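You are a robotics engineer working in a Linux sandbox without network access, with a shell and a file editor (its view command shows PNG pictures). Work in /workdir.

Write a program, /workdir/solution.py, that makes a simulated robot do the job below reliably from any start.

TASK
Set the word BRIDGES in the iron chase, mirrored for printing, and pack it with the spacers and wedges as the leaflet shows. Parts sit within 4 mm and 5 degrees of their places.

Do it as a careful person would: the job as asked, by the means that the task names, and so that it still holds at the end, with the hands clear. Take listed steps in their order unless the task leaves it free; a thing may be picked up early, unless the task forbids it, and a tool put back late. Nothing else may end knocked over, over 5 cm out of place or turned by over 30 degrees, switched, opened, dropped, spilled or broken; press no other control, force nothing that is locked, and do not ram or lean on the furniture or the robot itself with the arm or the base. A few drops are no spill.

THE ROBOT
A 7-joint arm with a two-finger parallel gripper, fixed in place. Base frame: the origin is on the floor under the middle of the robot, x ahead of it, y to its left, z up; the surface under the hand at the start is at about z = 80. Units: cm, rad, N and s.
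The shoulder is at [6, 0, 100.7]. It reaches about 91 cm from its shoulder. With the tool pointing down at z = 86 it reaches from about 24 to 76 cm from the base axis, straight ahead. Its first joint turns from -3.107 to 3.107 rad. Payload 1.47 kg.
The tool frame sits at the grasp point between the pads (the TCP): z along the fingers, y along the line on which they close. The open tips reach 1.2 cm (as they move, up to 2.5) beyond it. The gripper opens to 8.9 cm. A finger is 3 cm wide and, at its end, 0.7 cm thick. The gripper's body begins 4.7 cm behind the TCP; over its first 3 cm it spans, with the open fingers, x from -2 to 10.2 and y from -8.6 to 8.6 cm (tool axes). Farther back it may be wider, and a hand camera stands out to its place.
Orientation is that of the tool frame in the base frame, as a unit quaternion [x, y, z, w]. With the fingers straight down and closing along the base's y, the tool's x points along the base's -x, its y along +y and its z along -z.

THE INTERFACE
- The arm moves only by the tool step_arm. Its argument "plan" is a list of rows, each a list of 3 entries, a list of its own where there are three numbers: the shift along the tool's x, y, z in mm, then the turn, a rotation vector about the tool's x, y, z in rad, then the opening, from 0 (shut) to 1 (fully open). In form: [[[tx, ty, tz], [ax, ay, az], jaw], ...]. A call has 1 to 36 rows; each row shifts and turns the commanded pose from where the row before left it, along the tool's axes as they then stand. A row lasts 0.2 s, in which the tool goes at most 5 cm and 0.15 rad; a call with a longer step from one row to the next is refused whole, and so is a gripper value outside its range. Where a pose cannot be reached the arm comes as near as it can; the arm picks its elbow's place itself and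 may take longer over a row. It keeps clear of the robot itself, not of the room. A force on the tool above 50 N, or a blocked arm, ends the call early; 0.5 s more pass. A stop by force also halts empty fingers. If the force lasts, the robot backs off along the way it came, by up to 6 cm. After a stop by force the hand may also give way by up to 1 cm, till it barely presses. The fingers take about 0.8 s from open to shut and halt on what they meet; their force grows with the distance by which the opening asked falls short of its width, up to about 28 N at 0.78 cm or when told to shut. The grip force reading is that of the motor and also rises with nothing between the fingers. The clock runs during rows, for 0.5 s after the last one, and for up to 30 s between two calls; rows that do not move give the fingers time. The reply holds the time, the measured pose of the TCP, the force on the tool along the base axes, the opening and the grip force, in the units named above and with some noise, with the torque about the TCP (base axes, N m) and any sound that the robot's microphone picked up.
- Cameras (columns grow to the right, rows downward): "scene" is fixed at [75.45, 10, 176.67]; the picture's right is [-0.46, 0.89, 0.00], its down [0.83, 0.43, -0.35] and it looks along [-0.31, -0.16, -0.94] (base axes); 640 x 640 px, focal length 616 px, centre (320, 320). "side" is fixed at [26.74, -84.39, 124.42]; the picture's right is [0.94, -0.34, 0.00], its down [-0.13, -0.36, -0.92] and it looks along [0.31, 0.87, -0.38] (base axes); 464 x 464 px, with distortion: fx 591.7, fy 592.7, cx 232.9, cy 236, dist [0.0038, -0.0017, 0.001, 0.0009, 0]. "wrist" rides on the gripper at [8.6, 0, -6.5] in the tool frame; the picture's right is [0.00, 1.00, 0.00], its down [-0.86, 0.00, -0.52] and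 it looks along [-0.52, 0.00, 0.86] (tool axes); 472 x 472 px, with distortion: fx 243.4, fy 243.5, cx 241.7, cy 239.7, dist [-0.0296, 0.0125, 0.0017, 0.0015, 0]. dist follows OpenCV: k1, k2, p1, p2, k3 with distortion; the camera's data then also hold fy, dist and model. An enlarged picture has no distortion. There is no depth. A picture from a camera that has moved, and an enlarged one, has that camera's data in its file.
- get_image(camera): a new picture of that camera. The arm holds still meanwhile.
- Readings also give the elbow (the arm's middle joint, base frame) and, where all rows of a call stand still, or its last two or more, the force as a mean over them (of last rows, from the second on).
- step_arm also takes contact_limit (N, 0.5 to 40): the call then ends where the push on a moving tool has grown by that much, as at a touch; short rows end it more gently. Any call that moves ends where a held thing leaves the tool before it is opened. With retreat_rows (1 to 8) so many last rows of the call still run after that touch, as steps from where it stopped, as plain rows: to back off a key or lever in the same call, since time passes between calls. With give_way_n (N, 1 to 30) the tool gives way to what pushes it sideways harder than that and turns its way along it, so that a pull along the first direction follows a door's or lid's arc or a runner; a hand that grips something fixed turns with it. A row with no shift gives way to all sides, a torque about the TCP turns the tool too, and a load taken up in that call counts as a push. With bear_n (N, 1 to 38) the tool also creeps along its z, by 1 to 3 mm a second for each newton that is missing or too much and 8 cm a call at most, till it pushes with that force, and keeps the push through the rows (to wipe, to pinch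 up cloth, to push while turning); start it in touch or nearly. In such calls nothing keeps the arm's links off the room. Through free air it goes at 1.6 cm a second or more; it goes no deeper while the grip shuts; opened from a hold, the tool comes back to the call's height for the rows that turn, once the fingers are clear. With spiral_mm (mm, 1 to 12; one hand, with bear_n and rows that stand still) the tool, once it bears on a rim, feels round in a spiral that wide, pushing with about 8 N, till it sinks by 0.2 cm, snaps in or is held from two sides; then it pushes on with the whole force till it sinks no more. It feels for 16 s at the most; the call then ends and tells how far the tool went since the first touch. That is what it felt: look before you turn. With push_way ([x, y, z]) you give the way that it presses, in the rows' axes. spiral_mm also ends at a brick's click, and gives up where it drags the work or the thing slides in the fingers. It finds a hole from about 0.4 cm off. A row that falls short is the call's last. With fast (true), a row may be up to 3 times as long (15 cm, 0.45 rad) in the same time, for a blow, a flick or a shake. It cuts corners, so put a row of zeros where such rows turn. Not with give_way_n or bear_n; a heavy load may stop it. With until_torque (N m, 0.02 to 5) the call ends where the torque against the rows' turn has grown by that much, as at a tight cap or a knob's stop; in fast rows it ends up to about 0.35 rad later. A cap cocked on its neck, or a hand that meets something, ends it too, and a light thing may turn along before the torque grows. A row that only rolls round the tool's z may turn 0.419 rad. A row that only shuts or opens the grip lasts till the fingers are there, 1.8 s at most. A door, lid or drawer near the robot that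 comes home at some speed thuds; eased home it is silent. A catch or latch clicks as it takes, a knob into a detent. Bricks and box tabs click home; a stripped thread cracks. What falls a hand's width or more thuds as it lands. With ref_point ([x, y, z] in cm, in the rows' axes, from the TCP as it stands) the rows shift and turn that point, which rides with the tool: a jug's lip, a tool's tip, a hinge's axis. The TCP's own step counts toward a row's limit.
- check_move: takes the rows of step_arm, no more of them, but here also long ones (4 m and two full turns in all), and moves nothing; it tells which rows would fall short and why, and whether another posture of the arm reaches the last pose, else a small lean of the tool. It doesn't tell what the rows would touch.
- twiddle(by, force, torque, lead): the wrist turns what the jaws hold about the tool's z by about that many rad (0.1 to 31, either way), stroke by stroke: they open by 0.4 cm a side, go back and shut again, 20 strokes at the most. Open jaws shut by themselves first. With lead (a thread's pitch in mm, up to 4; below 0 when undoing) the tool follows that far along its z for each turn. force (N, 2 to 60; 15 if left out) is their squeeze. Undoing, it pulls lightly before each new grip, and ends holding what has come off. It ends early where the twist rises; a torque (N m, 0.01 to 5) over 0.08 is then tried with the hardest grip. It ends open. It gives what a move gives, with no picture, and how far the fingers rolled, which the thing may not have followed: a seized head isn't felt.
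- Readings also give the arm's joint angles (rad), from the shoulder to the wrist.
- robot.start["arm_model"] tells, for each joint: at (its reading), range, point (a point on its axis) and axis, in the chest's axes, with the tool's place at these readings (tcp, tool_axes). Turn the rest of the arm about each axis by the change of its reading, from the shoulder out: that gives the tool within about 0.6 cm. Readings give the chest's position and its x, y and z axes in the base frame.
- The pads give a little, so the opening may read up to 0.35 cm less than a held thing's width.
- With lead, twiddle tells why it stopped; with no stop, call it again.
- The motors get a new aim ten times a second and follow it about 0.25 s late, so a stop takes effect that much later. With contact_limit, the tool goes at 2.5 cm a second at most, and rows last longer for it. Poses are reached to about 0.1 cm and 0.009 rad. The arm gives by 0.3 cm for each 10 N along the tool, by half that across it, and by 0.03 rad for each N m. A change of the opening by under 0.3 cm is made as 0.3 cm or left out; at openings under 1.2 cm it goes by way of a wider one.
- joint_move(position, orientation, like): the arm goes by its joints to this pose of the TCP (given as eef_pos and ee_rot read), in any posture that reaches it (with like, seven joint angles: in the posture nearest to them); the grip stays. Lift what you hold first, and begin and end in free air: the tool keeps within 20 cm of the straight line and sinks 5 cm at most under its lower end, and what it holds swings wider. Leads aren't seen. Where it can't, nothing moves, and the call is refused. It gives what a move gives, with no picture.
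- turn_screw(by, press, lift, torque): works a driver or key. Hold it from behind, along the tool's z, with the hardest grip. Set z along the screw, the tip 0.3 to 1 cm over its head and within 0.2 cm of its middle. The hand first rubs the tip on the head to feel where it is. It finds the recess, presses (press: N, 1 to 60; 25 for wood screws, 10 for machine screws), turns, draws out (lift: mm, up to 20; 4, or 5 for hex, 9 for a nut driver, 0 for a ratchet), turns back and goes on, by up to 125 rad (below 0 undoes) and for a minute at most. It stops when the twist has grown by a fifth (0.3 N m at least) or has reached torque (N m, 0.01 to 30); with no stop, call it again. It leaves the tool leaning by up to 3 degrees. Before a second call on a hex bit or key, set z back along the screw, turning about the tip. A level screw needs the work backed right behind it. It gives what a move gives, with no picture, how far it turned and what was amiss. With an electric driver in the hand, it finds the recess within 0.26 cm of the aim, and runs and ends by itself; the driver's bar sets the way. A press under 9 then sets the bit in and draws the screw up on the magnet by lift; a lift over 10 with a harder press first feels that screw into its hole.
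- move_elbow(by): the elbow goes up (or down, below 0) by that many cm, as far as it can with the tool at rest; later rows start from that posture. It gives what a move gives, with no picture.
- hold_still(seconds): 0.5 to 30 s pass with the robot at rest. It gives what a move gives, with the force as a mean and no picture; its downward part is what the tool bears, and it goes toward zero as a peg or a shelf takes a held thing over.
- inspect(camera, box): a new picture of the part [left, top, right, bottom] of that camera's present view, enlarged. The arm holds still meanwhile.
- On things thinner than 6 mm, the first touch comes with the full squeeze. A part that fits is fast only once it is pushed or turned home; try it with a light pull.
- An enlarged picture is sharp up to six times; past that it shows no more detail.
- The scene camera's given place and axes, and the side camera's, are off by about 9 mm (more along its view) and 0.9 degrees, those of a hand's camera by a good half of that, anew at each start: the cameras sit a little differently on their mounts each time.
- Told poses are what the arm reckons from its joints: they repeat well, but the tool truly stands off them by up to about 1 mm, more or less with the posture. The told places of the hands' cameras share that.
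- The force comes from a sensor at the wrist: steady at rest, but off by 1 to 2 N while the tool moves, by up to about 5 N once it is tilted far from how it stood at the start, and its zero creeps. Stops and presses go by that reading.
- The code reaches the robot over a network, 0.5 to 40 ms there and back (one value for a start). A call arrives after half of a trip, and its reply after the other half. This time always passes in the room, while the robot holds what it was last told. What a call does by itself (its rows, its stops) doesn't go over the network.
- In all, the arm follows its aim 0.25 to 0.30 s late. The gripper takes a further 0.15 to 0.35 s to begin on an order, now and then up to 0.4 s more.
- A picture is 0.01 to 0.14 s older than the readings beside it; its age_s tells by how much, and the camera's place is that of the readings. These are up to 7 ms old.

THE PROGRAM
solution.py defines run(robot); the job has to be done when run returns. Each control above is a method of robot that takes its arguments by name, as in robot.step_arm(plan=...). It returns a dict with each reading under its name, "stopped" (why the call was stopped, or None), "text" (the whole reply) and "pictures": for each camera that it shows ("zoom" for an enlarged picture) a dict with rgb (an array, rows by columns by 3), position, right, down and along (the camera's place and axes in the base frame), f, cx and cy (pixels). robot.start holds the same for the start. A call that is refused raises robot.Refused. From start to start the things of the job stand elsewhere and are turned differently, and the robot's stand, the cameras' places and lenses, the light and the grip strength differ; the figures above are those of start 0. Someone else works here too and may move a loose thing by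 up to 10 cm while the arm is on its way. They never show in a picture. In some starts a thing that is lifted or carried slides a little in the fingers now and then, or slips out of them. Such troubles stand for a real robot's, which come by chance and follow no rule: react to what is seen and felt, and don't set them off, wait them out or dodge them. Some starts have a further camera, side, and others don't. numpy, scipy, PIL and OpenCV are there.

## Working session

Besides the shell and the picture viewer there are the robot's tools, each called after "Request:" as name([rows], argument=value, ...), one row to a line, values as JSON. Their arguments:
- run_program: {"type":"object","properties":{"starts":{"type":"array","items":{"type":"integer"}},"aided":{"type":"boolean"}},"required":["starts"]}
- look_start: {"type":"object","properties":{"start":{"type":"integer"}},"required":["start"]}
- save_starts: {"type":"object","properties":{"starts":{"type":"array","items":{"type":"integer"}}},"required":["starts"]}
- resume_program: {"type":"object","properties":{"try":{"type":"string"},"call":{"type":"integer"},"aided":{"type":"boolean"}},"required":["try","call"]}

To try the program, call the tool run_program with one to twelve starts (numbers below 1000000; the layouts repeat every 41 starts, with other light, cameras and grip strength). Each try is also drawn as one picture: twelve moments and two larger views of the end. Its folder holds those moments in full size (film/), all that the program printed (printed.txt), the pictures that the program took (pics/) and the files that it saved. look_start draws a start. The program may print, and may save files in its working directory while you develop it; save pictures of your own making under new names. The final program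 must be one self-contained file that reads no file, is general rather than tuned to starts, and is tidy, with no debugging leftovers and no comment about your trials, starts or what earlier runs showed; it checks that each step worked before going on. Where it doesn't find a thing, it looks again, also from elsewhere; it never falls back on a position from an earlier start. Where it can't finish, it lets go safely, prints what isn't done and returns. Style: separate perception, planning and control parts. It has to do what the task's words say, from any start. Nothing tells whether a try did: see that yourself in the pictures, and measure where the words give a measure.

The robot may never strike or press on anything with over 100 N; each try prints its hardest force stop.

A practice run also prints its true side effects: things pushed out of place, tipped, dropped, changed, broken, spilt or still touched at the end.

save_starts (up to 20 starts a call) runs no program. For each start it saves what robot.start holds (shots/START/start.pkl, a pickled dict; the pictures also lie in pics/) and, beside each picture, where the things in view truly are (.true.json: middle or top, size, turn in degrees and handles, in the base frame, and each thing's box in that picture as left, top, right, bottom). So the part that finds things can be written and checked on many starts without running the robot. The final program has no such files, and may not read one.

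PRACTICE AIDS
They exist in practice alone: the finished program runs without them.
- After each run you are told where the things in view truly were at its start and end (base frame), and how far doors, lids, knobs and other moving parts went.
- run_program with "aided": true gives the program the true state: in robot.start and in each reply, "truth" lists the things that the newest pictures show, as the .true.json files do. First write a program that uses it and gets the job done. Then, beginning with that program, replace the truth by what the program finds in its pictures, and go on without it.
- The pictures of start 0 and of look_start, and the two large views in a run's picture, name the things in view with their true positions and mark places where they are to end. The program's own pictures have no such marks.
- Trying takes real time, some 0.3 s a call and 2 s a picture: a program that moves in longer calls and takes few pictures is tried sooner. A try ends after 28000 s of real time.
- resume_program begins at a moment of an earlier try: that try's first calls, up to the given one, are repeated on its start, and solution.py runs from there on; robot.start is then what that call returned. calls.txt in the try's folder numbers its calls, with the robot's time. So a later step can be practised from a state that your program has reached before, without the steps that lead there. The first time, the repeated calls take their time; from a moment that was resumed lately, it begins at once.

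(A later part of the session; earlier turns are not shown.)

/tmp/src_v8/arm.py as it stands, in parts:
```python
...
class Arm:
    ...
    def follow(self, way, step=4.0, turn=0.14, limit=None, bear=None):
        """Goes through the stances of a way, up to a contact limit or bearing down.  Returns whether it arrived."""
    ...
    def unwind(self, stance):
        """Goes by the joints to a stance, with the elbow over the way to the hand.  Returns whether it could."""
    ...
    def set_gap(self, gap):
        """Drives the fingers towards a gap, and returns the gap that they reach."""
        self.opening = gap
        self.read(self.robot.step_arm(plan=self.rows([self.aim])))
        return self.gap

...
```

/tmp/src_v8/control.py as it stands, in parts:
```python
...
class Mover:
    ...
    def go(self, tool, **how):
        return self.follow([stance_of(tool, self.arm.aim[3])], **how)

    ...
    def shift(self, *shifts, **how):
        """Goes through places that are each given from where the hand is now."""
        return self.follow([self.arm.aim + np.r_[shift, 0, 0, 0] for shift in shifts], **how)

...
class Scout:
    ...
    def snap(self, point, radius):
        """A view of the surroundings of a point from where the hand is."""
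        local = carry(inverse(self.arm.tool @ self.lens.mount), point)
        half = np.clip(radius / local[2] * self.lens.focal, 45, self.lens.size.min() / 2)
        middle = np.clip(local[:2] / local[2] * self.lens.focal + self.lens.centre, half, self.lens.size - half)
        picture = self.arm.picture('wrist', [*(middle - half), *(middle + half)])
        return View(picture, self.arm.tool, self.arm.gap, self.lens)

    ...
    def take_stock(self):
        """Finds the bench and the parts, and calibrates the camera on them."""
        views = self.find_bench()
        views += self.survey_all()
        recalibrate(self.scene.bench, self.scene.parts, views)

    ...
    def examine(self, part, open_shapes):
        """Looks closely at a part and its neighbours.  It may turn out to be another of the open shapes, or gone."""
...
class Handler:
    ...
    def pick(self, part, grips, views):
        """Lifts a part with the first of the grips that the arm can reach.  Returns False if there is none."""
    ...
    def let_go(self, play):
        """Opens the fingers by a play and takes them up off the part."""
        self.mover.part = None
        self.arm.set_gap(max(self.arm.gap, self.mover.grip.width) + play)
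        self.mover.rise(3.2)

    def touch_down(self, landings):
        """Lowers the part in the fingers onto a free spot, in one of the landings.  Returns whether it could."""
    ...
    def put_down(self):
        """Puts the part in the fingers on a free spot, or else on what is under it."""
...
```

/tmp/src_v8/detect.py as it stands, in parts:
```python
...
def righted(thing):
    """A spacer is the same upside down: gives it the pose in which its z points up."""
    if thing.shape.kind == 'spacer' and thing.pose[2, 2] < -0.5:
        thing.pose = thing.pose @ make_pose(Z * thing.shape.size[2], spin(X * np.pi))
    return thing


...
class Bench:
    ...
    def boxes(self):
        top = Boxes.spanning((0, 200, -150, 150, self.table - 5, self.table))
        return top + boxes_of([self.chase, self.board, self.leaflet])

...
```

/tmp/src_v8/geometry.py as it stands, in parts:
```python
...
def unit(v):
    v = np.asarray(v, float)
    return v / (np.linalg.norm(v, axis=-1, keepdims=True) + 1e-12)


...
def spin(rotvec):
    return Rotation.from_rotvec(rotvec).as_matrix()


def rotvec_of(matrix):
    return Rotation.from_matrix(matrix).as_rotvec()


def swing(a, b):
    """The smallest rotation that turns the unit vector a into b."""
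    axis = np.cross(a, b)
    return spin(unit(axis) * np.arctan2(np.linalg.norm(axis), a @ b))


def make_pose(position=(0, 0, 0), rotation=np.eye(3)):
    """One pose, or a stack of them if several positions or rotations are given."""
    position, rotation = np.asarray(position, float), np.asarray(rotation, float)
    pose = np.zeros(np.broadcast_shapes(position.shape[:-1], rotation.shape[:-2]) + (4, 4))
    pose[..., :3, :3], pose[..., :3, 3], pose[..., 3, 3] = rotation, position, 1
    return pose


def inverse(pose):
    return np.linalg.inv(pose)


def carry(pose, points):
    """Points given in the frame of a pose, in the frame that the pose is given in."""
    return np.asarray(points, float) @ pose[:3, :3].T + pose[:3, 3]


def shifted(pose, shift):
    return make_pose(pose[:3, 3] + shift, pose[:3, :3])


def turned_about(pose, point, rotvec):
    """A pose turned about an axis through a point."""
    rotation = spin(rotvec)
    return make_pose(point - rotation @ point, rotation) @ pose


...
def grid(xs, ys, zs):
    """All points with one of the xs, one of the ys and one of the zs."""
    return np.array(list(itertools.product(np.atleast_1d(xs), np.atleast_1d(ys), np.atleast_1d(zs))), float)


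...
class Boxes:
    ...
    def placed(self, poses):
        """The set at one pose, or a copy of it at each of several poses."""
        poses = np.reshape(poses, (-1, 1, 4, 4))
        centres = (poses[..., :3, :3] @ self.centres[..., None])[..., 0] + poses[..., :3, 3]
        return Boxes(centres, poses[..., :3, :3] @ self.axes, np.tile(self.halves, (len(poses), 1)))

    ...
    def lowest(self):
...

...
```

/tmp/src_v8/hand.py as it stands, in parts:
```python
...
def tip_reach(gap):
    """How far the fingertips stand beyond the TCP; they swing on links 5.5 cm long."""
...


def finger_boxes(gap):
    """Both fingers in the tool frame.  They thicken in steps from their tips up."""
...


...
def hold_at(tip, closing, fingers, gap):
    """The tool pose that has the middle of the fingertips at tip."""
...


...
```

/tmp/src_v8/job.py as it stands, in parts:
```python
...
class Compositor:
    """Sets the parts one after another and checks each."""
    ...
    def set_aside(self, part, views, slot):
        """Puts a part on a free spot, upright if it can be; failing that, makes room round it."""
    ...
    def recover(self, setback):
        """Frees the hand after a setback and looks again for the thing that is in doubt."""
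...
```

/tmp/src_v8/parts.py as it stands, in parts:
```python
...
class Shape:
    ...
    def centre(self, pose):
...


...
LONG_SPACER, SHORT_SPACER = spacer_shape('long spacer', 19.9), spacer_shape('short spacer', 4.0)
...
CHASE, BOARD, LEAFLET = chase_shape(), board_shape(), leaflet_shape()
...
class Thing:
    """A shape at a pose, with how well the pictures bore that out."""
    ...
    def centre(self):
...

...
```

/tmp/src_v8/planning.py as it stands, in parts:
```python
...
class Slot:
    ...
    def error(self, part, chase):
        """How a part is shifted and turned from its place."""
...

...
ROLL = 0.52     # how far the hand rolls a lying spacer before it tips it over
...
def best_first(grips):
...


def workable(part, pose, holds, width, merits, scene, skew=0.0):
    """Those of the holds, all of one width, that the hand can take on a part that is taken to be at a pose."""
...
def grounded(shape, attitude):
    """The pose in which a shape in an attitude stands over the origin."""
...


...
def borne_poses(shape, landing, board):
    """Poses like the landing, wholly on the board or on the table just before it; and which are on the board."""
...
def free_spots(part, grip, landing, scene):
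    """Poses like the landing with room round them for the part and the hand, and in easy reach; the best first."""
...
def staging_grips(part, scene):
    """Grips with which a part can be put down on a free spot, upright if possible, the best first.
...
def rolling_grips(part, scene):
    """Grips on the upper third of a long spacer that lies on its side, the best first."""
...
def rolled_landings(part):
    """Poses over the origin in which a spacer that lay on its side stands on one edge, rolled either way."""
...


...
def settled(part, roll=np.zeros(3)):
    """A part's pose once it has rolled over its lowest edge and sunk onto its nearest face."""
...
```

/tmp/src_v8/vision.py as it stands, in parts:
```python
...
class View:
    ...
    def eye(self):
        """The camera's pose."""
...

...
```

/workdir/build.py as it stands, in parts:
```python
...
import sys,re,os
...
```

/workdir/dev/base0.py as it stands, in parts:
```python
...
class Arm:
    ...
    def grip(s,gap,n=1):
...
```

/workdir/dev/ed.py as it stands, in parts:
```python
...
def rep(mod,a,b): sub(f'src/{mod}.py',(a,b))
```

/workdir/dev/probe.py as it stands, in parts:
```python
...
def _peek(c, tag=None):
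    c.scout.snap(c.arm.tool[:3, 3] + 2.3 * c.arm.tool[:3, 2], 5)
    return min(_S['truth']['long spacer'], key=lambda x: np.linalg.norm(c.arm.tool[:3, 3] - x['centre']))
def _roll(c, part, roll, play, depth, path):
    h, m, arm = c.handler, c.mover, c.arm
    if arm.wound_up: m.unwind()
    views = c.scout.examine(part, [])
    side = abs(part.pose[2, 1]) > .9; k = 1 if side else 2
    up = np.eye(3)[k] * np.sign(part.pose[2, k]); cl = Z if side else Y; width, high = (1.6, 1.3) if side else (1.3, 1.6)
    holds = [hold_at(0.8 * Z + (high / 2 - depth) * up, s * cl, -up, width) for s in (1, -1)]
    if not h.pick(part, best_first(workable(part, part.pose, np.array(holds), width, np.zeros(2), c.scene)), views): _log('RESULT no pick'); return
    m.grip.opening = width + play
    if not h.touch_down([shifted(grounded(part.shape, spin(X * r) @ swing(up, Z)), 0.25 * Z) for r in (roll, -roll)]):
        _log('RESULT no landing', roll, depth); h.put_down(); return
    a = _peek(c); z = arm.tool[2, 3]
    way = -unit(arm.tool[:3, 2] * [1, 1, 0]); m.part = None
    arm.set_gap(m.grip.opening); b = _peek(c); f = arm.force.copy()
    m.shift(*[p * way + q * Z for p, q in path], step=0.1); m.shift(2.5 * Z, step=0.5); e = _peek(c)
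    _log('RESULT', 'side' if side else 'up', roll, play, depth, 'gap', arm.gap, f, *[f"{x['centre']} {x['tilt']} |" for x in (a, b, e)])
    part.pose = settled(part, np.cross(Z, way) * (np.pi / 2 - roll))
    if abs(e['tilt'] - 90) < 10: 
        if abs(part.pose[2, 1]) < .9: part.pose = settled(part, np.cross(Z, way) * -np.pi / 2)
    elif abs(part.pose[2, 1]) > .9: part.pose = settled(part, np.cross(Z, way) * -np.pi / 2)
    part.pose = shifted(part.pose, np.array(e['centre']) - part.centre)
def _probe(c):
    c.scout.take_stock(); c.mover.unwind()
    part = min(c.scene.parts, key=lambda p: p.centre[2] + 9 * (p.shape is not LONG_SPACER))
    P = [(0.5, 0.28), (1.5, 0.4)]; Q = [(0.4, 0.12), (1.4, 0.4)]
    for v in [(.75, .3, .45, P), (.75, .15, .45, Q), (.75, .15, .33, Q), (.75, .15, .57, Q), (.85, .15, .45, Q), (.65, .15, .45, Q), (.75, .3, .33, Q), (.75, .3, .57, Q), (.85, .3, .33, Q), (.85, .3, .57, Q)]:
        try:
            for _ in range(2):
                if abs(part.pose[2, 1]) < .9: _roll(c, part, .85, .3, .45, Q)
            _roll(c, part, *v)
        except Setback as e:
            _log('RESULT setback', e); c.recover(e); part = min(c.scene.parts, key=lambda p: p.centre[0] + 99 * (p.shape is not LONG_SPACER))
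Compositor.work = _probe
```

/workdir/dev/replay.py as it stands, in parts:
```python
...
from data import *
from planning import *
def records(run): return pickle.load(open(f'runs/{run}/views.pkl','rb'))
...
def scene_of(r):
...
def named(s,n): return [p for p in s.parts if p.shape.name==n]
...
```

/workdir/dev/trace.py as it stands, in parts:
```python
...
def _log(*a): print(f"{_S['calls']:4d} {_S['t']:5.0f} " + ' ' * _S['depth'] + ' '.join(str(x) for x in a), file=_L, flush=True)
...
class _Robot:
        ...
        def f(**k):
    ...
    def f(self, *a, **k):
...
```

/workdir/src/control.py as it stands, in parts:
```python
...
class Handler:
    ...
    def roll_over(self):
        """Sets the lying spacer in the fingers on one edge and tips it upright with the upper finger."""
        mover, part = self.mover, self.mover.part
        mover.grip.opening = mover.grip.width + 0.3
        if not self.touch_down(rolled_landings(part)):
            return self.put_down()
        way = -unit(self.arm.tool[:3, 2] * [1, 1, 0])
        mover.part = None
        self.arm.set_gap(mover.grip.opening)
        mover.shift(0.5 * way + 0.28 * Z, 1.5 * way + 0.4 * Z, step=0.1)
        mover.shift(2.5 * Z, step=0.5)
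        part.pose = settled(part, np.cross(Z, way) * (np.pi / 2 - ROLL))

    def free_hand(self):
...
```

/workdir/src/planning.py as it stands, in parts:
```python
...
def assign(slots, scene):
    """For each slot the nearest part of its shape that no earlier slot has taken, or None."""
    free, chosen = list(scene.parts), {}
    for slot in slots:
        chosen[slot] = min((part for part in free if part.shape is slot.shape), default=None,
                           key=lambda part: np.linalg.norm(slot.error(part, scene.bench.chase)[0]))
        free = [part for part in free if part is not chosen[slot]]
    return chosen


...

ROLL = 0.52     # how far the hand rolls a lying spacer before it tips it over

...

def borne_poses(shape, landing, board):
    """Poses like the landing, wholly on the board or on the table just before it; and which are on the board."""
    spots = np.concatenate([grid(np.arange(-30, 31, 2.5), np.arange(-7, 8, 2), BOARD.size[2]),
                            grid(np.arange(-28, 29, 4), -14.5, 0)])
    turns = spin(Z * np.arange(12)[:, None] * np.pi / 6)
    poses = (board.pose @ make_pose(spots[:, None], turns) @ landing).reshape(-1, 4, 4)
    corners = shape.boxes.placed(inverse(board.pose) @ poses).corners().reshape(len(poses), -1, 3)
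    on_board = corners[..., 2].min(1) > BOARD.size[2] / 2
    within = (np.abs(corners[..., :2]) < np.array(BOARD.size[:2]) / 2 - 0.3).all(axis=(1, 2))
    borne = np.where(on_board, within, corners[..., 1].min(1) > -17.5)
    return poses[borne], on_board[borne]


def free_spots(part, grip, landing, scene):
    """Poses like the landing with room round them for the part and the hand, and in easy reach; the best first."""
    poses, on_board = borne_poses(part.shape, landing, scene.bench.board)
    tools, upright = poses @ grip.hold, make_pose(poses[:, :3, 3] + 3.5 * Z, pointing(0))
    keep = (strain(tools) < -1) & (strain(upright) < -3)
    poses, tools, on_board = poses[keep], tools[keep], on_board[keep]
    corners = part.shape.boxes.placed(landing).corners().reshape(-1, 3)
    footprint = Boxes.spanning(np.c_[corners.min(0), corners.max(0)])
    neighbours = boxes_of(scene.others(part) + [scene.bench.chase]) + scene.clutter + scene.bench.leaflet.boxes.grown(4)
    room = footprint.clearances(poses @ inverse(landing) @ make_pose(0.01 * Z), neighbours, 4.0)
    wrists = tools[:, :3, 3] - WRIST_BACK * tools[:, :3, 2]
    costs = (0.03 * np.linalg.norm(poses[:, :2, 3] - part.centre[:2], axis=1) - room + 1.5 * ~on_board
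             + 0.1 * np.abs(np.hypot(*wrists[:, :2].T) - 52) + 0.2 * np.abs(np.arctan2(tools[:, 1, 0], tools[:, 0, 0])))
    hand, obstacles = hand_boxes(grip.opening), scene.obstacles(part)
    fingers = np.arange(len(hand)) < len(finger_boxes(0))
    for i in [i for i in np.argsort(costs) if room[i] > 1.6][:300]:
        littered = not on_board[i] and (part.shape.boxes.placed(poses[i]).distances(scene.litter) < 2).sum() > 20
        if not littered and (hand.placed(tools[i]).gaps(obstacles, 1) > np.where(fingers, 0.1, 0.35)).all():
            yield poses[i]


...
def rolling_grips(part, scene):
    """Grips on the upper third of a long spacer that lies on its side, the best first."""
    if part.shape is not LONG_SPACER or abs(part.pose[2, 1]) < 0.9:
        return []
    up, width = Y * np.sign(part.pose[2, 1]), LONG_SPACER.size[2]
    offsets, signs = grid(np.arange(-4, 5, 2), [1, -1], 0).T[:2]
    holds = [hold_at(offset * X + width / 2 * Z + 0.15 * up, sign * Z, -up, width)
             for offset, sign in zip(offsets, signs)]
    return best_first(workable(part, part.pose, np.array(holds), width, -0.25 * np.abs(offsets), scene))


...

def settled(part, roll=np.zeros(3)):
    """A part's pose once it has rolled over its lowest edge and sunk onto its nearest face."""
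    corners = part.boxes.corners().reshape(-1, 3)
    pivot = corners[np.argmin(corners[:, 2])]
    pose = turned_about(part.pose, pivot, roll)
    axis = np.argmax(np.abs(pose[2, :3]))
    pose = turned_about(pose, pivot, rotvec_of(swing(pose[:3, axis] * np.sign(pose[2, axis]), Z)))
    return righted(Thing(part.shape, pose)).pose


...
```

```bash
cd /workdir && cat > dev/x3.py <<'EOF'
def _peek(c, tag=None):
    c.scout.snap(c.arm.tool[:3, 3] + 2.3 * c.arm.tool[:3, 2], 5)
    return min(_S['truth']['long spacer'], key=lambda x: np.linalg.norm(c.arm.tool[:3, 3] - x['centre']))
def _tip(arm, side): 
    t = arm.tool; ys = [carry(t, [0, s * arm.gap / 2, tip_reach(arm.gap)])[2] for s in (1, -1)]
    return round(max(ys), 2)
def _roll(c, part, roll, play, depth, path, soft):
    h, m, arm = c.handler, c.mover, c.arm
    if arm.wound_up: m.unwind()
    views = c.scout.examine(part, [])
    side = abs(part.pose[2, 1]) > .9; k = 1 if side else 2
    up = np.eye(3)[k] * np.sign(part.pose[2, k]); cl = Z if side else Y; width, high = (1.6, 1.3) if side else (1.3, 1.6)
    holds = [hold_at(0.8 * Z + (high / 2 - depth) * up, s * cl, -up, width) for s in (1, -1)]
    if not h.pick(part, best_first(workable(part, part.pose, np.array(holds), width, np.zeros(2), c.scene)), views): _log('RESULT no pick'); return
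    z0 = round(_tip(arm, 0) - 3, 2)
    m.grip.opening = width + play
    lift = max(0, 0.15 + (0.82 + play / 2) * np.sin(roll) - (high - depth) * np.cos(roll)) + .05
    if not h.touch_down([shifted(grounded(part.shape, spin(X * r) @ swing(up, Z)), lift * Z) for r in (roll, -roll)]):
        _log('RESULT no landing', roll, depth); h.put_down(); return
    a = _peek(c); z1 = _tip(arm, 0)
    way = -unit(arm.tool[:3, 2] * [1, 1, 0]); m.part = None
    if soft: arm.set_gap(width - 0.2)
    arm.set_gap(m.grip.opening); b = _peek(c); f = arm.force.copy(); z2 = _tip(arm, 0); o = arm.aim.copy(); seen = []
    for p, q in path:
        m.follow([o + np.r_[p * way + q * Z, 0, 0, 0]], step=0.1); seen.append(f"{_peek(c)['tilt']}@{_tip(arm, 0)} F{arm.force[2]:.0f}")
    m.shift(2.5 * Z, step=0.5); e = _peek(c)
    _log('RESULT', 'side' if side else 'up', roll, play, depth, soft, 'tips', z0, z1, z2, 'gap', arm.gap, f'F{f[2]:.0f}', a['centre'][2], a['tilt'], '>', b['tilt'], *seen, '=>', e['tilt'])
    lying = abs(e['tilt'] - 90) < 10
    part.pose = settled(part, np.cross(Z, way) * (np.pi / 2 - roll))
    if lying != (abs(part.pose[2, 1]) > .9): part.pose = settled(part, np.cross(Z, way) * -np.pi / 2)
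    part.pose = shifted(part.pose, np.array(e['centre']) - part.centre)
def _probe(c):
    c.scout.take_stock(); c.mover.unwind()
    part = min(c.scene.parts, key=lambda p: p.centre[2] + 9 * (p.shape is not LONG_SPACER))
    A = [(0.5, 0.25), (1.2, 0.42), (2.0, 0.5)]
    for v in VARIANTS(A):
        try:
            for _ in range(2):
                if abs(part.pose[2, 1]) < .9: _roll(c, part, .6, .3, 1.1, A, 1)
            _roll(c, part, *v)
        except Setback as e:
            _log('RESULT setback', e); c.recover(e); part = min(c.scene.parts, key=lambda p: p.centre[0] + 99 * (p.shape is not LONG_SPACER))
Compositor.work = _probe
def VARIANTS(A): return [(.55, .3, .85, A, 0), (.55, .3, .85, A, 1), (.45, .3, .95, A, 1), (.65, .3, .75, A, 1), (.55, .15, .85, A, 1), (.45, .3, .95, A, 0), (.65, .3, .75, A, 0)]
EOF
python3 dev/mkprobe.py 029_start102 779 dev/x3.py && python3 build.py trace probe
```

```text
2594 lines
undefined: set()
```

Request:
resume_program(try="029_start102", call=778, aided=true)

```text
start 102: the program ran to its end; ended at 1531 s after 326 calls; force stops 0; side effects: none; picture: runs/032_start102/film.png
truly, at the start (base frame, cm): long spacer middle [70.6, -27.8, 82.3], turned -90.0 degrees; letter b block middle [59.1, 22.1, 82.7], turned 107.0 degrees; letter r block middle [72.4, 20.8, 82.7], turned -162.0 degrees; letter i block middle [65.2, 16.8, 82.7], turned 22.0 degrees; letter d block middle [49.3, 25.3, 81.2], turned -67.0 degrees; letter g block middle [60.2, 14.5, 82.7], turned -174.0 degrees; letter e block middle [78.9, 21.5, 81.2], turned -5.0 degrees; letter s block middle [60.8, -40.2, 81.9], turned -41.0 degrees; short spacer middle [60.7, -21.0, 82.3], turned 93.0 degrees; long spacer middle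 [65.9, -27.8, 82.3], turned -90.0 degrees; short wedge middle [57.5, 3.4, 83.4], turned -90.0 degrees; long wedge middle [55.8, -21.4, 83.4], turned -60.0 degrees; loan card middle [68.0, 35.0, 80.1], turned 180.0 degrees; typesetting board middle [64.1, -4.1, 80.7], turned -90.0 degrees
truly, at the end (base frame, cm): long spacer middle [61.7, 18.1, 82.1], turned 60.0 degrees; letter b block middle [68.1, -12.8, 83.1], turned -90.0 degrees; letter r block middle [68.1, -10.1, 83.1], turned -90.0 degrees; letter i block middle [68.1, -8.1, 83.1], turned 90.0 degrees; letter d block middle [68.1, -6.1, 83.1], turned -90.0 degrees; letter g block middle [68.1, -3.2, 83.1], turned -90.0 degrees; letter e block middle [68.1, -0.7, 83.1], turned -90.0 degrees; letter s block middle [68.1, 1.6, 83.1], turned -90.0 degrees; short spacer middle [68.1, 3.5, 82.7], turned 180.0 degrees; long spacer middle [70.8, -4.1, 82.7], turned -90.0 degrees; short wedge middle [57.5, 3.4, 83.4], turned -90.0 degrees; long wedge middle [55.8, -21.4, 83.4], turned -60.0 degrees; typesetting board middle [64.1, -4.1, 80.7], turned -90.0 degrees; iron chase middle [67.3, -4.1, 82.1], turned -90.0 degrees
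truly, parts that move: label printer print key slides from 0 (shut) to 3 (open) mm: -0 at the start, -0 to -0 on the way, -0 at the end; embossing press lever turns from 0 (shut) to 48 (open) degrees: -0 at the start, -0 to -0 on the way, -0 at the end
Not in place: near spacer, long wedge, short wedge.
calls 324 t 1530.6 cpu 24 MB 127
```

```bash
cd /workdir && grep -h RESULT runs/032*/trace.txt | cut -c1-220
```

```text
  33  1137 RESULT side 0.55 0.3 0.85 0 tips 80.39 81.16 81.28 gap 1.89 F1 81.0 121 > 90 90@81.52 F-0 90@81.59 F-0 90@81.82 F-0 => 90
  64  1183 RESULT side 0.55 0.3 0.85 1 tips 80.48 82.66 82.79 gap 1.92 F1 82.5 122 > 113 124@82.97 F-0 180@83.15 F-0 180@83.31 F-1 => 180
  95  1222 RESULT up 0.6 0.3 1.1 1 tips 82.07 82.64 82.9 gap 1.57 F0 82.5 146 > 172 153@82.98 F-0 127@83.14 F-0 90@83.29 F-1 => 90
 129  1264 RESULT side 0.45 0.3 0.95 1 tips 81.75 80.99 81.06 gap 1.92 F0 81.0 64 > 90 90@81.29 F-0 90@81.4 F-0 90@81.55 F-0 => 90
 163  1316 RESULT side 0.65 0.3 0.75 1 tips 80.46 82.82 82.97 gap 1.92 F1 82.5 53 > 90 90@83.12 F-0 90@83.34 F-0 90@83.32 F-0 => 90
 194  1353 RESULT side 0.55 0.15 0.85 1 tips 81.86 82.58 82.69 gap 1.79 F1 82.5 59 > 68 59@82.94 F-0 0@82.98 F-0 0@83.05 F-0 => 0
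 228  1401 RESULT up 0.6 0.3 1.1 1 tips 82.04 82.61 83.01 gap 1.6 F4 82.5 34 > 0 0@83.0 F2 0@83.12 F-0 0@83.18 F-0 => 0
 259  1440 RESULT up 0.6 0.3 1.1 1 tips 81.99 82.63 82.7 gap 1.6 F0 82.5 34 > 28 51@82.92 F-0 90@83.13 F-0 90@83.18 F-0 => 90
 292  1486 RESULT side 0.45 0.3 0.95 0 tips 81.83 82.45 82.72 gap 1.89 F3 82.4 115 > 90 90@82.73 F1 90@82.94 F-0 90@83.05 F0 => 90
 322  1527 RESULT side 0.65 0.3 0.75 0 tips 82.02 82.89 83.0 gap 1.89 F1 82.5 127 > 90 90@83.21 F-0 90@83.36 F0 90@83.45 F0 => 90
```

```bash
cd /workdir && cat dev/ed.py && cat > /tmp/e1.py <<'EOF'
import sys; sys.path.insert(0,'dev')
from ed import *
rep('planning', "ROLL = 0.52     # how far the hand rolls a lying spacer before it tips it over",
 "ROLL = 1.02     # how far the hand rolls a lying spacer; from 0.89 on, it sinks upright by itself")
rep('planning', '''def borne_poses(shape, landing, board):
    """Poses like the landing, wholly on the board or on the table just before it; and which are on the board."""
''', '''def borne_poses(shape, grip, landing, board):
    """Poses like the landing, wholly on the board or on the table just before it; and which are on the board.

    Where the fingers reach lower than the part, its held end juts out over the board's edge instead.
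    """
''')
rep('planning', '''    on_board = corners[..., 2].min(1) > BOARD.size[2] / 2
    within = (np.abs(corners[..., :2]) < np.array(BOARD.size[:2]) / 2 - 0.3).all(axis=(1, 2))
    borne = np.where(on_board, within, corners[..., 1].min(1) > -17.5)
''', '''    on_board, edges = corners[..., 2].min(1) > BOARD.size[2] / 2, np.array(BOARD.size[:2]) / 2
    if finger_boxes(grip.opening).placed(landing @ grip.hold).lowest() < 0:
        borne = on_board & (np.abs((inverse(board.pose) @ poses @ grip.hold)[:, :2, 3]) > edges + 1).any(1)
    else:
        within = (np.abs(corners[..., :2]) < edges - 0.3).all(axis=(1, 2))
        borne = np.where(on_board, within, corners[..., 1].min(1) > -17.5)
''')
rep('planning', "borne_poses(part.shape, landing, scene.bench.board)", "borne_poses(part.shape, grip, landing, scene.bench.board)")
rep('planning', '''    """Grips on the upper third of a long spacer that lies on its side, the best first."""''',
 '''    """Grips on the upper half of a long spacer that lies on its side, near one of its ends, the best first."""''')
rep('planning', '''    offsets, signs = grid(np.arange(-4, 5, 2), [1, -1], 0).T[:2]
    holds = [hold_at(offset * X + width / 2 * Z + 0.15 * up, sign * Z, -up, width)
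             for offset, sign in zip(offsets, signs)]
    return best_first(workable(part, part.pose, np.array(holds), width, -0.25 * np.abs(offsets), scene))
''', '''    offsets, signs = grid([-7.5, -6, 6, 7.5], [1, -1], 0).T[:2]
    holds = [hold_at(offset * X + width / 2 * Z, sign * Z, -up, width) for offset, sign in zip(offsets, signs)]
    return best_first(workable(part, part.pose, np.array(holds), width, -0.1 * np.abs(offsets), scene))
''')
rep('control', '''        """Sets the lying spacer in the fingers on one edge and tips it upright with the upper finger."""
        mover, part = self.mover, self.mover.part
        mover.grip.opening = mover.grip.width + 0.3
        if not self.touch_down(rolled_landings(part)):
            return self.put_down()
        way = -unit(self.arm.tool[:3, 2] * [1, 1, 0])
        mover.part = None
        self.arm.set_gap(mover.grip.opening)
        mover.shift(0.5 * way + 0.28 * Z, 1.5 * way + 0.4 * Z, step=0.1)
        mover.shift(2.5 * Z, step=0.5)
        part.pose = settled(part, np.cross(Z, way) * (np.pi / 2 - ROLL))
''', '''        """Sets the lying spacer in the fingers on one edge, rolled so far that it sinks upright once it is let go."""
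        part, grip, play = self.mover.part, self.mover.grip, 0.6
        grip.opening = grip.width + play
        if not self.touch_down(rolled_landings(part)):
            return self.put_down()
        part.pose = settled(part)
        self.let_go(play)
''')
rep('planning', '''def settled(part, roll=np.zeros(3)):
    """A part's pose once it has rolled over its lowest edge and sunk onto its nearest face."""
    corners = part.boxes.corners().reshape(-1, 3)
    pivot = corners[np.argmin(corners[:, 2])]
    pose = turned_about(part.pose, pivot, roll)
    axis = np.argmax(np.abs(pose[2, :3]))
    pose = turned_about(pose, pivot, rotvec_of(swing(pose[:3, axis] * np.sign(pose[2, axis]), Z)))
    return righted(Thing(part.shape, pose)).pose
''', '''def settled(part):
    """A part's pose once it has sunk onto its nearest face, about its lowest corner."""
    corners, axis = part.boxes.corners().reshape(-1, 3), np.argmax(np.abs(part.pose[2, :3]))
    turn = rotvec_of(swing(part.pose[:3, axis] * np.sign(part.pose[2, axis]), Z))
    return righted(Thing(part.shape, turned_about(part.pose, corners[np.argmin(corners[:, 2])], turn))).pose
''')
rep('planning', '''    """For each slot the nearest part of its shape that no earlier slot has taken, or None."""
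    free, chosen = list(scene.parts), {}
    for slot in slots:
        chosen[slot] = min((part for part in free if part.shape is slot.shape), default=None,
                           key=lambda part: np.linalg.norm(slot.error(part, scene.bench.chase)[0]))
''', '''    """For each slot the nearest part of its shape that no earlier slot has taken, upright if there is one; or None."""
    free, chosen, chase = list(scene.parts), {}, scene.bench.chase
    for slot in slots:
        chosen[slot] = min((part for part in free if part.shape is slot.shape), default=None,
                           key=lambda part: (part.pose[2, 2] < 0.5, np.linalg.norm(slot.error(part, chase)[0])))
''')
EOF
python3 /tmp/e1.py && grep -n "def righted" -A12 src/*.py && grep -n "def levels" -A22 src/*.py && grep -n "def obstacles" -A14 src/*.py && cat dev/chaos.py 2>/dev/null | head -40
```

```text
def sub(path, *pairs):
    s=open(path).read()
    for a,b in pairs:
        assert s.count(a)==1,(path,a,s.count(a))
        s=s.replace(a,b)
    open(path,'w').write(s)
def cut(path,start,end,new):
    s=open(path).read(); i=s.index(start); j=s.index(end,i) if end else len(s); open(path,'w').write(s[:i]+new+s[j:])
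def rep(mod,a,b): sub(f'src/{mod}.py',(a,b))
src/detect.py:332:def righted(thing):
src/detect.py-333-    """A spacer is the same upside down: gives it the pose in which its z points up."""
src/detect.py-334-    if thing.shape.kind == 'spacer' and thing.pose[2, 2] < -0.5:
src/detect.py-335-        thing.pose = thing.pose @ make_pose(Z * thing.shape.size[2], spin(X * np.pi))
src/detect.py-336-    return thing
src/detect.py-337-
src/detect.py-338-
src/detect.py-339-def recognise(part, letters, views, scene):
src/detect.py-340-    """What close views show at a part's place: the part, or one of the letters that it may be mistaken for."""
src/detect.py-341-    blockers = scene.blockers(part)
src/detect.py-342-    offsets = np.arange(-9, 10) * 0.55 if part.shape.radius > 3 else [0]    # only its ends tell a long part's place
src/detect.py-343-    starts = [Thing(part.shape, part.pose @ make_pose(offset * X)) for offset in offsets]
src/detect.py-344-    rivals = [refine(start, views, blockers) for start in starts + [part.turned()] * (not part.shape.symmetric)]
src/detect.py:524:    def levels(self, spot, slack, reach, blockers):
src/detect.py-525-        """The heights on which a thing within slack of a spot could rest: the bench's, and the blockers' tops there."""
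src/detect.py-526-        levels = []
src/detect.py-527-        for thing, half, level in ((self.chase, np.array(CHASE_ROOM) / 2, self.chase.pose[2, 3] + CHASE_FLOOR),
src/detect.py-528-                                   (self.board, np.array(BOARD.size[:2]) / 2, self.chase.pose[2, 3])):
src/detect.py-529-            outside = (np.abs(carry(inverse(thing.pose), spot)[:2]) - half).max()
src/detect.py-530-            if outside < slack:
src/detect.py-531-                levels.append(level)
src/detect.py-532-            if outside < -slack - reach * (thing is self.board):
src/detect.py-533-                break
src/detect.py-534-        else:
src/detect.py-535-            levels.append(self.table)
src/detect.py-536-        tops = blockers.tops()
src/detect.py-537-        near = blockers.distances(np.c_[np.tile(spot[:2], (len(tops), 1)), tops]).diagonal() < 0.8
src/detect.py-538-        for top in tops[near & (tops > min(levels)) & (tops < self.table + 5)]:
src/detect.py-539-            levels += [top] * bool(np.abs(top - levels).min() > 0.35)
src/detect.py-540-        return levels
src/detect.py-541-
src/detect.py-542-
src/detect.py-543-@dataclass
src/detect.py-544-class Scene:
src/detect.py-545-    """What is believed to stand where."""
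src/detect.py-546-    bench: Bench = None
src/detect.py:554:    def obstacles(self, but=None):
src/detect.py-555-        """All that the hand has to keep clear of."""
src/detect.py-556-        return self.clutter + (self.bench.boxes + boxes_of(self.others(but)) if self.bench else Boxes())
src/detect.py-557-
src/detect.py-558-    def blockers(self, but=None):
src/detect.py-559-        """All that may block a view."""
src/detect.py-560-        return self.bench.solid + solids_of(self.others(but)) if self.bench else Boxes()
src/detect.py-561-
src/detect.py-562-    def blockers_at(self, point):
src/detect.py-563-        """What could hide a point, leaving out the parts right at it."""
src/detect.py-564-        far = [part for part in self.parts if part.boxes.distances(point[None]).min() > 2]
src/detect.py-565-        return self.bench.leaflet.solid + solids_of(far) if self.bench else Boxes()
src/detect.py-566-
src/detect.py-567-    def in_chase(self, part, margin=0.0):
src/detect.py-568-        """Whether a part's middle is over the chase's floor, or within a margin of it."""
from job import *
# practice only: lets parts fall out of the fingers on the way, to exercise the recovery
import zlib
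_C = dict(left=4, rng=None, last=None)
_follow = Mover.follow
def _chaos(s, way, **how):
    if _C['rng'] is None: _C['rng'] = np.random.default_rng(zlib.crc32(s.arm.robot.start['pictures']['wrist']['rgb'].tobytes()))
    rng = _C['rng']
    if s.part and how.get('step') == 3.0 and _C['left'] and rng.random() < {'letter': .17, 'spacer': .4, 'wedge': .45}[s.part.shape.kind] * (.3 if s.part.shape is _C['last'] else 1):
        _C['left'] -= 1; _C['last'] = s.part.shape; arm = s.arm
        st = arm.spread(way, 3.0, .14); n = int(rng.integers(1, len(st) + 1)); st = st[max(0, 0):n][:34]
        rows = arm.rows(st); k = max(len(rows) - 2, 0)
        for r in rows[k:]: r[2] = min((s.grip.width + .8) / WIDEST_GAP, 1)
        arm.read(arm.robot.step_arm(plan=rows + [[[0, 0, 0], [0, 0, 0], rows[-1][2]]] * 2)); arm.aim = st[-1]
        _log('CHAOS drop', s.part.shape.name, arm.aim); print('chaos', s.part.shape.name)
        arm.follow([arm.aim + [0, 0, 2.5, 0, 0, 0]]) if setattr(arm, 'opening', s.grip.width + .8) is None else 0
        arm.set_gap(0)
        return _follow(s, [arm.aim])
    return _follow(s, way, **how)
Mover.follow = _chaos
```

```bash
cd /workdir && grep -n "ROLL" src/*.py && cat > dev/x4.py <<'EOF'
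def _truth(c, part):
    return min(_S['truth']['long spacer'], key=lambda x: np.linalg.norm(part.centre - x['centre']))
def _lay(c, part, views):
    h = c.handler
    holds = [hold_at(o * X + 0.95 * Z, s * Y, -Z, 1.3) for s in (1, -1) for o in (-6, 6, -7.5, 7.5)]
    if not h.pick(part, best_first(workable(part, part.pose, np.array(holds), 1.3, np.zeros(8), c.scene)), views): return 'no pick'
    c.mover.grip.opening = 1.9
    if not h.touch_down([grounded(part.shape, spin(X * r)) for r in (1.02, -1.02)]): h.put_down(); return 'no landing'
    part.pose = settled(part); h.let_go(.6); return 'laid'
def _cycle(c, part, n):
    for _ in range(n):
        try:
            if c.arm.wound_up: c.mover.unwind()
            views = c.scout.examine(part, []); t = _truth(c, part)
            _log('RESULT sees', part.centre, f'up {part.pose[2, 2]:.2f} m{part.match:.2f} true', t['centre'], t.get('yaw'), t.get('tilt'))
            if abs(part.pose[2, 1]) > .9: c.set_aside(part, views, c.slots[0]); _log('RESULT  rolled; hand', c.arm.aim)
            else:
                r = _lay(c, part, views); _log('RESULT ', r)
                if r == 'laid' and _ % 3 == 0:
                    views = c.scout.examine(part, [])
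                    if c.handler.pick(part, staging_grips(part, c.scene), views): c.handler.put_down()
        except Setback as e:
            _log('RESULT setback', e); c.recover(e); part = min(c.scene.parts, key=lambda p: p.centre[0] + 99 * (p.shape is not LONG_SPACER))
    c.scout.examine(part, []); t = _truth(c, part); _log('RESULT sees', part.centre, f'up {part.pose[2, 2]:.2f} true', t['centre'], t.get('yaw'), t.get('tilt'))
def _probe(c):
    c.scout.take_stock(); c.mover.unwind()
    _cycle(c, min(c.scene.parts, key=lambda p: p.centre[2] + 9 * (p.shape is not LONG_SPACER)), 9)
Compositor.work = _probe
EOF
python3 dev/mkprobe.py 029_start102 779 dev/x4.py && python3 build.py trace probe
```

```text
src/planning.py:173:ROLL = 1.02     # how far the hand rolls a lying spacer; from 0.89 on, it sinks upright by itself
src/planning.py:386:    return [grounded(part.shape, spin(X * roll) @ flat) for roll in (ROLL, -ROLL)]
2576 lines
undefined: set()
```

Request:
resume_program(try="029_start102", call=778, aided=true)

```text
start 102: the program ran to its end; ended at 1514 s after 243 calls; force stops 0; side effects: none; picture: runs/033_start102/film.png
truly, at the start (base frame, cm): long spacer middle [70.6, -27.8, 82.3], turned -90.0 degrees; letter b block middle [59.1, 22.1, 82.7], turned 107.0 degrees; letter r block middle [72.4, 20.8, 82.7], turned -162.0 degrees; letter i block middle [65.2, 16.8, 82.7], turned 22.0 degrees; letter d block middle [49.3, 25.3, 81.2], turned -67.0 degrees; letter g block middle [60.2, 14.5, 82.7], turned -174.0 degrees; letter e block middle [78.9, 21.5, 81.2], turned -5.0 degrees; letter s block middle [60.8, -40.2, 81.9], turned -41.0 degrees; short spacer middle [60.7, -21.0, 82.3], turned 93.0 degrees; long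 spacer middle [65.9, -27.8, 82.3], turned -90.0 degrees; short wedge middle [57.5, 3.4, 83.4], turned -90.0 degrees; long wedge middle [55.8, -21.4, 83.4], turned -60.0 degrees; loan card middle [68.0, 35.0, 80.1], turned 180.0 degrees; typesetting board middle [64.1, -4.1, 80.7], turned -90.0 degrees
truly, at the end (base frame, cm): long spacer middle [56.9, -34.3, 82.3], turned 116.0 degrees; letter b block middle [68.1, -12.8, 83.1], turned -90.0 degrees; letter r block middle [68.1, -10.2, 83.1], turned -90.0 degrees; letter i block middle [68.1, -8.2, 83.1], turned 90.0 degrees; letter d block middle [68.1, -6.1, 83.1], turned -90.0 degrees; letter g block middle [68.1, -3.3, 83.1], turned -90.0 degrees; letter e block middle [68.1, -0.7, 83.1], turned -90.0 degrees; letter s block middle [68.1, 1.6, 83.1], turned -90.0 degrees; short spacer middle [68.1, 3.5, 82.7], turned 180.0 degrees; long spacer middle [70.8, -4.1, 82.7], turned -90.0 degrees; short wedge middle [57.5, 3.4, 83.4], turned -90.0 degrees; long wedge middle [55.8, -21.4, 83.4], turned -60.0 degrees; typesetting board middle [64.1, -4.1, 80.7], turned -90.0 degrees; iron chase middle [67.3, -4.1, 82.1], turned -90.0 degrees
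Not in place: near spacer, long wedge, short wedge.
calls 241 t 1514.4 cpu 24 MB 124
```

```bash
cd /workdir && grep -h "RESULT\|> short\|SETBACK" runs/033*/trace.txt | cut -c1-170
```

```text
   9  1100 RESULT sees [ 49.58 -32.08  80.62] up -0.00 m0.80 true [49.6, -32.1, 80.6] -90.0 90
  24  1130 RESULT  rolled; hand [ 47.7  -32.53  86.97  -1.05   0.51  -0.88]
  30  1136 RESULT sees [ 56.88 -34.14  82.29] up 1.00 m0.84 true [56.9, -34.1, 82.3] 117.0 180
  45  1165 RESULT  laid
  54  1182 RESULT sees [ 56.95 -31.63  82.17] up -0.00 m0.86 true [56.9, -31.7, 82.1] 120.0 90
  70  1217 RESULT  rolled; hand [ 47.66 -30.07  87.03   2.09   0.51  -0.88]
  79  1233 RESULT sees [ 56.75 -31.88  82.34] up 1.00 m0.85 true [56.8, -31.9, 82.3] -58.0 180
  94  1260 RESULT  laid
 122  1298 RESULT sees [ 49.56 -32.13  80.61] up -0.00 m0.80 true [49.6, -32.1, 80.6] -90.0 90
 137  1330 RESULT  rolled; hand [ 47.68 -32.53  86.95  -1.05   0.5   -0.89]
 146  1345 RESULT sees [ 56.91 -34.12  82.32] up 1.00 m0.82 true [56.9, -34.1, 82.3] 117.0 180
 161  1373 RESULT  laid
 170  1387 RESULT sees [ 56.88 -33.7   82.09] up -0.00 m0.92 true [56.9, -33.7, 82.1] -150.0 90
 185  1418 RESULT  rolled; hand [ 47.75 -32.51  86.98  -1.05   0.51  -0.88]
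 194  1430 RESULT sees [ 56.89 -34.25  82.34] up 1.00 m0.82 true [56.9, -34.3, 82.3] -63.0 0
 209  1458 RESULT  laid
 218  1472 RESULT sees [ 56.91 -33.7   82.09] up 0.00 m0.91 true [56.9, -33.7, 82.1] 30.0 90
 233  1504 RESULT  rolled; hand [ 47.79 -32.6   86.96  -1.05   0.51  -0.89]
 239  1510 RESULT sees [ 57.54 -35.6   82.33] up 1.00 true [56.9, -34.3, 82.3] 116.0 180
```

View /workdir/runs/033_start102/film.png

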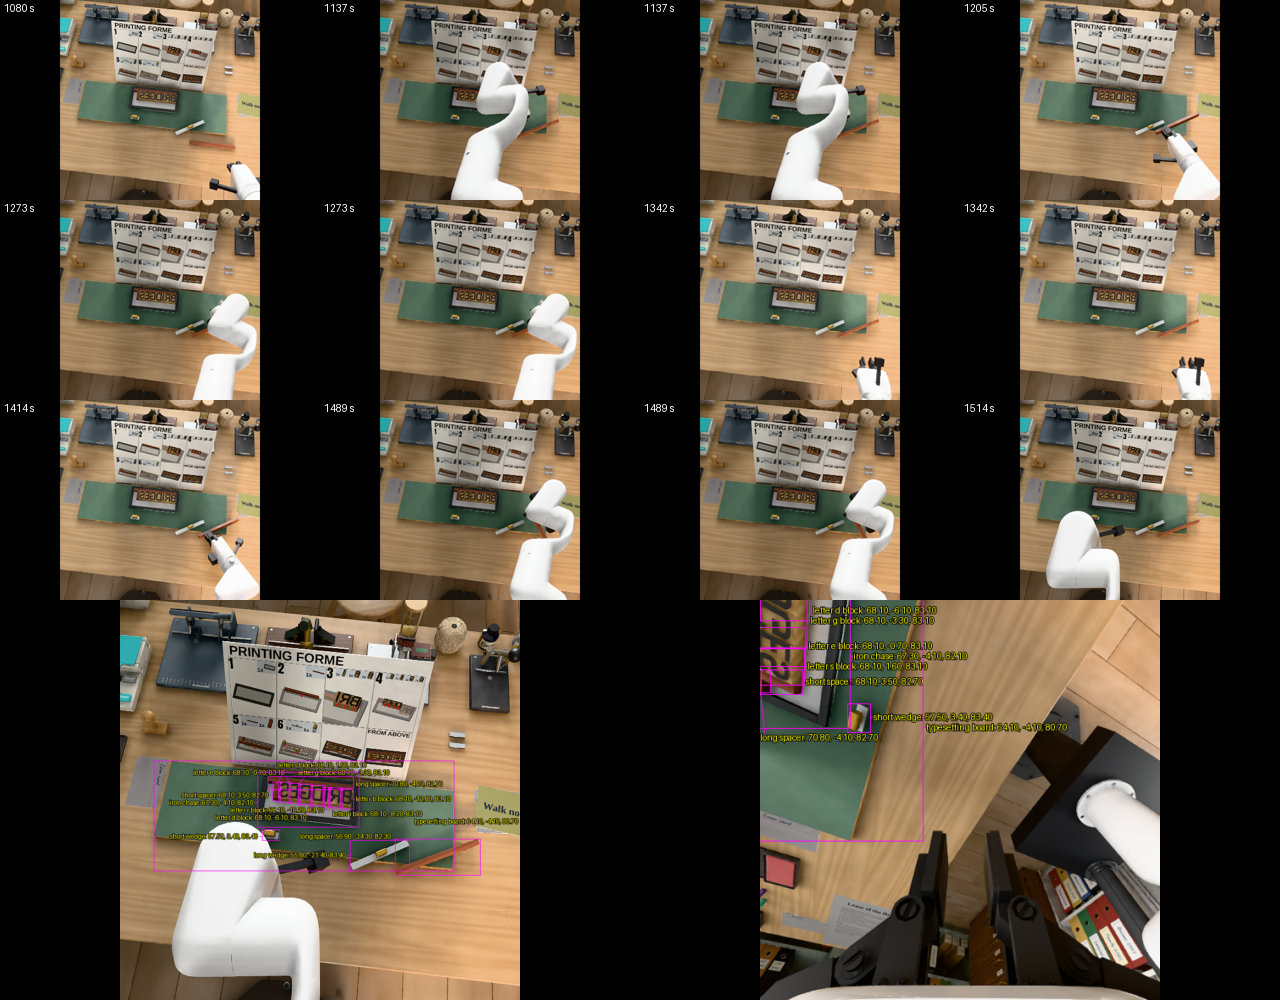

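```bash
cd /workdir && cat dev/replay.py && ls runs/*/views.pkl | wc -l && ls runs/*/views.pkl | sed 's/runs.//;s/.views.pkl//' | tr '\n' ' '
```

```text
"""Replay helpers: views.pkl of a traced run -> View objects, scenes, truths"""
from data import *
from planning import *
def records(run): return pickle.load(open(f'runs/{run}/views.pkl','rb'))
def lens_of(r):
    L=Lens.__new__(Lens); L.told=r['told']; L.mount=r['mount'].copy(); L.white=r['white']; L.focal=243.4; L.centre=np.array([241.7,239.7]); L.size=np.array([472,472]); return L
def view_of(r,lens=None):
    p=dict(r['pic']); p['rgb']=cv2.imdecode(p['rgb'],1); v=View(p,r['tool'],r['gap'],lens or lens_of(r)); v.call=r['call']; return v
def views_of(rs):
    L=lens_of(rs[-1]); return [view_of(r,L) for r in rs]
def scene_of(r):
    s=Scene(Bench(*[Thing(sh,p.copy()) for sh,p in zip((CHASE,BOARD,LEAFLET),r['bench'])])); s.parts=[Thing(PARTS[i],p.copy()) for i,p in r['parts']]; return s
def between_calls(R,a,b): return [r for r in R if a<=r['call']<=b]
def off(t,r):
    c=r['truth'].get(t.shape.name.lower(),[])
    if not c: return None
    x=min(c,key=lambda x:np.linalg.norm(t.centre-x['centre'])); return t.centre-x['centre']
def named(s,n): return [p for p in s.parts if p.shape.name==n]
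def nudged(pose, change): return pose @ make_pose(change[:3], spin(change[3:]))
65
011_start17 012_start17 013_start0 013_start13 013_start17 013_start2 015_start1 015_start3 015_start4 015_start5 015_start8 015_start9 017_start1 017_start3 017_start5 017_start6 017_start8 017_start9 018_start10 018_start11 018_start12 018_start14 018_start15 018_start3 018_start7 018_start9 019_start0 019_start12 019_start16 019_start18 019_start19 019_start7 022_start21 022_start22 022_start24 023_start21 023_start22 023_start24 023_start54 023_start62 024_start48 024_start53 024_start61 024_start63 024_start64 024_start66 025_start53 026_start53 027_start53 028_start101 028_start103 028_start104 028_start90 028_start95 028_start96 029_start102 029_start105 029_start82 029_start84 029_start92 029_start99 030_start102 031_start102 032_start102 033_start102 
```

```bash
cd /workdir && cat > dev/v1.py <<'EOF'
from replay import *
import glob, time
seen=set()
for f in sorted(glob.glob('runs/*/views.pkl'),reverse=True):
    run=f.split('/')[1]; lay=int(run.split('start')[1])%41
    if lay in seen or run[:3]>'029' or run[:3] in('025','026','027'): continue
    R=[r for r in records(run) if r['bench'] and len(r['parts'])==12]
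    if not R: continue
    seen.add(lay); s=scene_of(R[0]); out=[]; t0=time.time()
    for p in named(s,'long spacer'):
        keep=p.pose
        if abs(p.pose[2,1])<.9:
            q=p.pose@make_pose(0*Z,spin(X*np.pi/2)); p.pose=q; p.pose=shifted(q,Z*(Thing(p.shape,keep).boxes.lowest()-p.boxes.lowest())); p.pose=shifted(p.pose,(Thing(p.shape,keep).centre-p.centre)*[1,1,0])
        G=rolling_grips(p,s); n=[]
        for g in G[:3]:
            g.opening=g.width+.6
            n.append(sum(len(list(itertools.islice(free_spots(p,g,l,s),30))) for l in rolled_landings(p)))
        out.append(f'{len(G)} grips, spots {n}'); p.pose=keep
    print(lay,run,' | '.join(out),f'{time.time()-t0:.0f}s',flush=True)
EOF
cd /workdir && timeout 560 python3 dev/v1.py
```

```text
17 029_start99 16 grips, spots [8, 7, 7] | 16 grips, spots [2, 2, 2] 0s
10 029_start92 16 grips, spots [8, 3, 3] | 16 grips, spots [2, 0, 0] 0s
2 029_start84 16 grips, spots [2, 1, 1] | 8 grips, spots [1, 1, 1] 0s
0 029_start82 16 grips, spots [6, 5, 5] | 16 grips, spots [2, 2, 3] 0s
23 029_start105 4 grips, spots [1, 1, 1] | 4 grips, spots [3, 3, 4] 0s
20 029_start102 8 grips, spots [1, 2, 5] | 8 grips, spots [0, 0, 0] 0s
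14 028_start96 8 grips, spots [2, 4, 8] | 16 grips, spots [4, 2, 2] 0s
13 028_start95 16 grips, spots [7, 6, 6] | 16 grips, spots [0, 2, 2] 0s
8 028_start90 8 grips, spots [2, 12, 1] | 0 grips, spots [] 0s
22 028_start104 16 grips, spots [0, 0, 0] | 16 grips, spots [5, 1, 1] 0s
21 028_start103 16 grips, spots [10, 7, 7] | 16 grips, spots [0, 0, 0] 0s
19 028_start101 16 grips, spots [2, 1, 1] | 8 grips, spots [1, 2, 2] 0s
25 024_start66 8 grips, spots [3, 0, 7] | 8 grips, spots [1, 3, 1] 0s
12 024_start53 12 grips, spots [6, 5, 10] | 8 grips, spots [0, 1, 1] 0s
7 024_start48 16 grips, spots [0, 0, 0] | 16 grips, spots [0, 0, 0] 0s
24 023_start24 8 grips, spots [7, 13, 15] | 16 grips, spots [2, 1, 1] 0s
18 019_start18 16 grips, spots [11, 7, 7] | 16 grips, spots [0, 0, 0] 0s
16 019_start16 16 grips, spots [5, 4, 4] | 16 grips, spots [1, 1, 1] 0s
9 018_start9 16 grips, spots [10, 2, 2] | 16 grips, spots [0, 1, 1] 0s
3 018_start3 16 grips, spots [10, 5, 16] | 0 grips, spots [] 0s
15 018_start15 8 grips, spots [15, 20, 22] | 8 grips, spots [1, 3, 2] 0s
11 018_start11 16 grips, spots [5, 4, 9] | 4 grips, spots [0, 1, 0] 0s
6 017_start6 12 grips, spots [1, 1, 4] | 8 grips, spots [0, 0, 1] 0s
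5 017_start5 16 grips, spots [7, 5, 5] | 16 grips, spots [1, 1, 1] 0s
1 017_start1 16 grips, spots [11, 5, 5] | 16 grips, spots [2, 3, 3] 0s
4 015_start4 16 grips, spots [22, 11, 11] | 10 grips, spots [3, 10, 4] 0s
```

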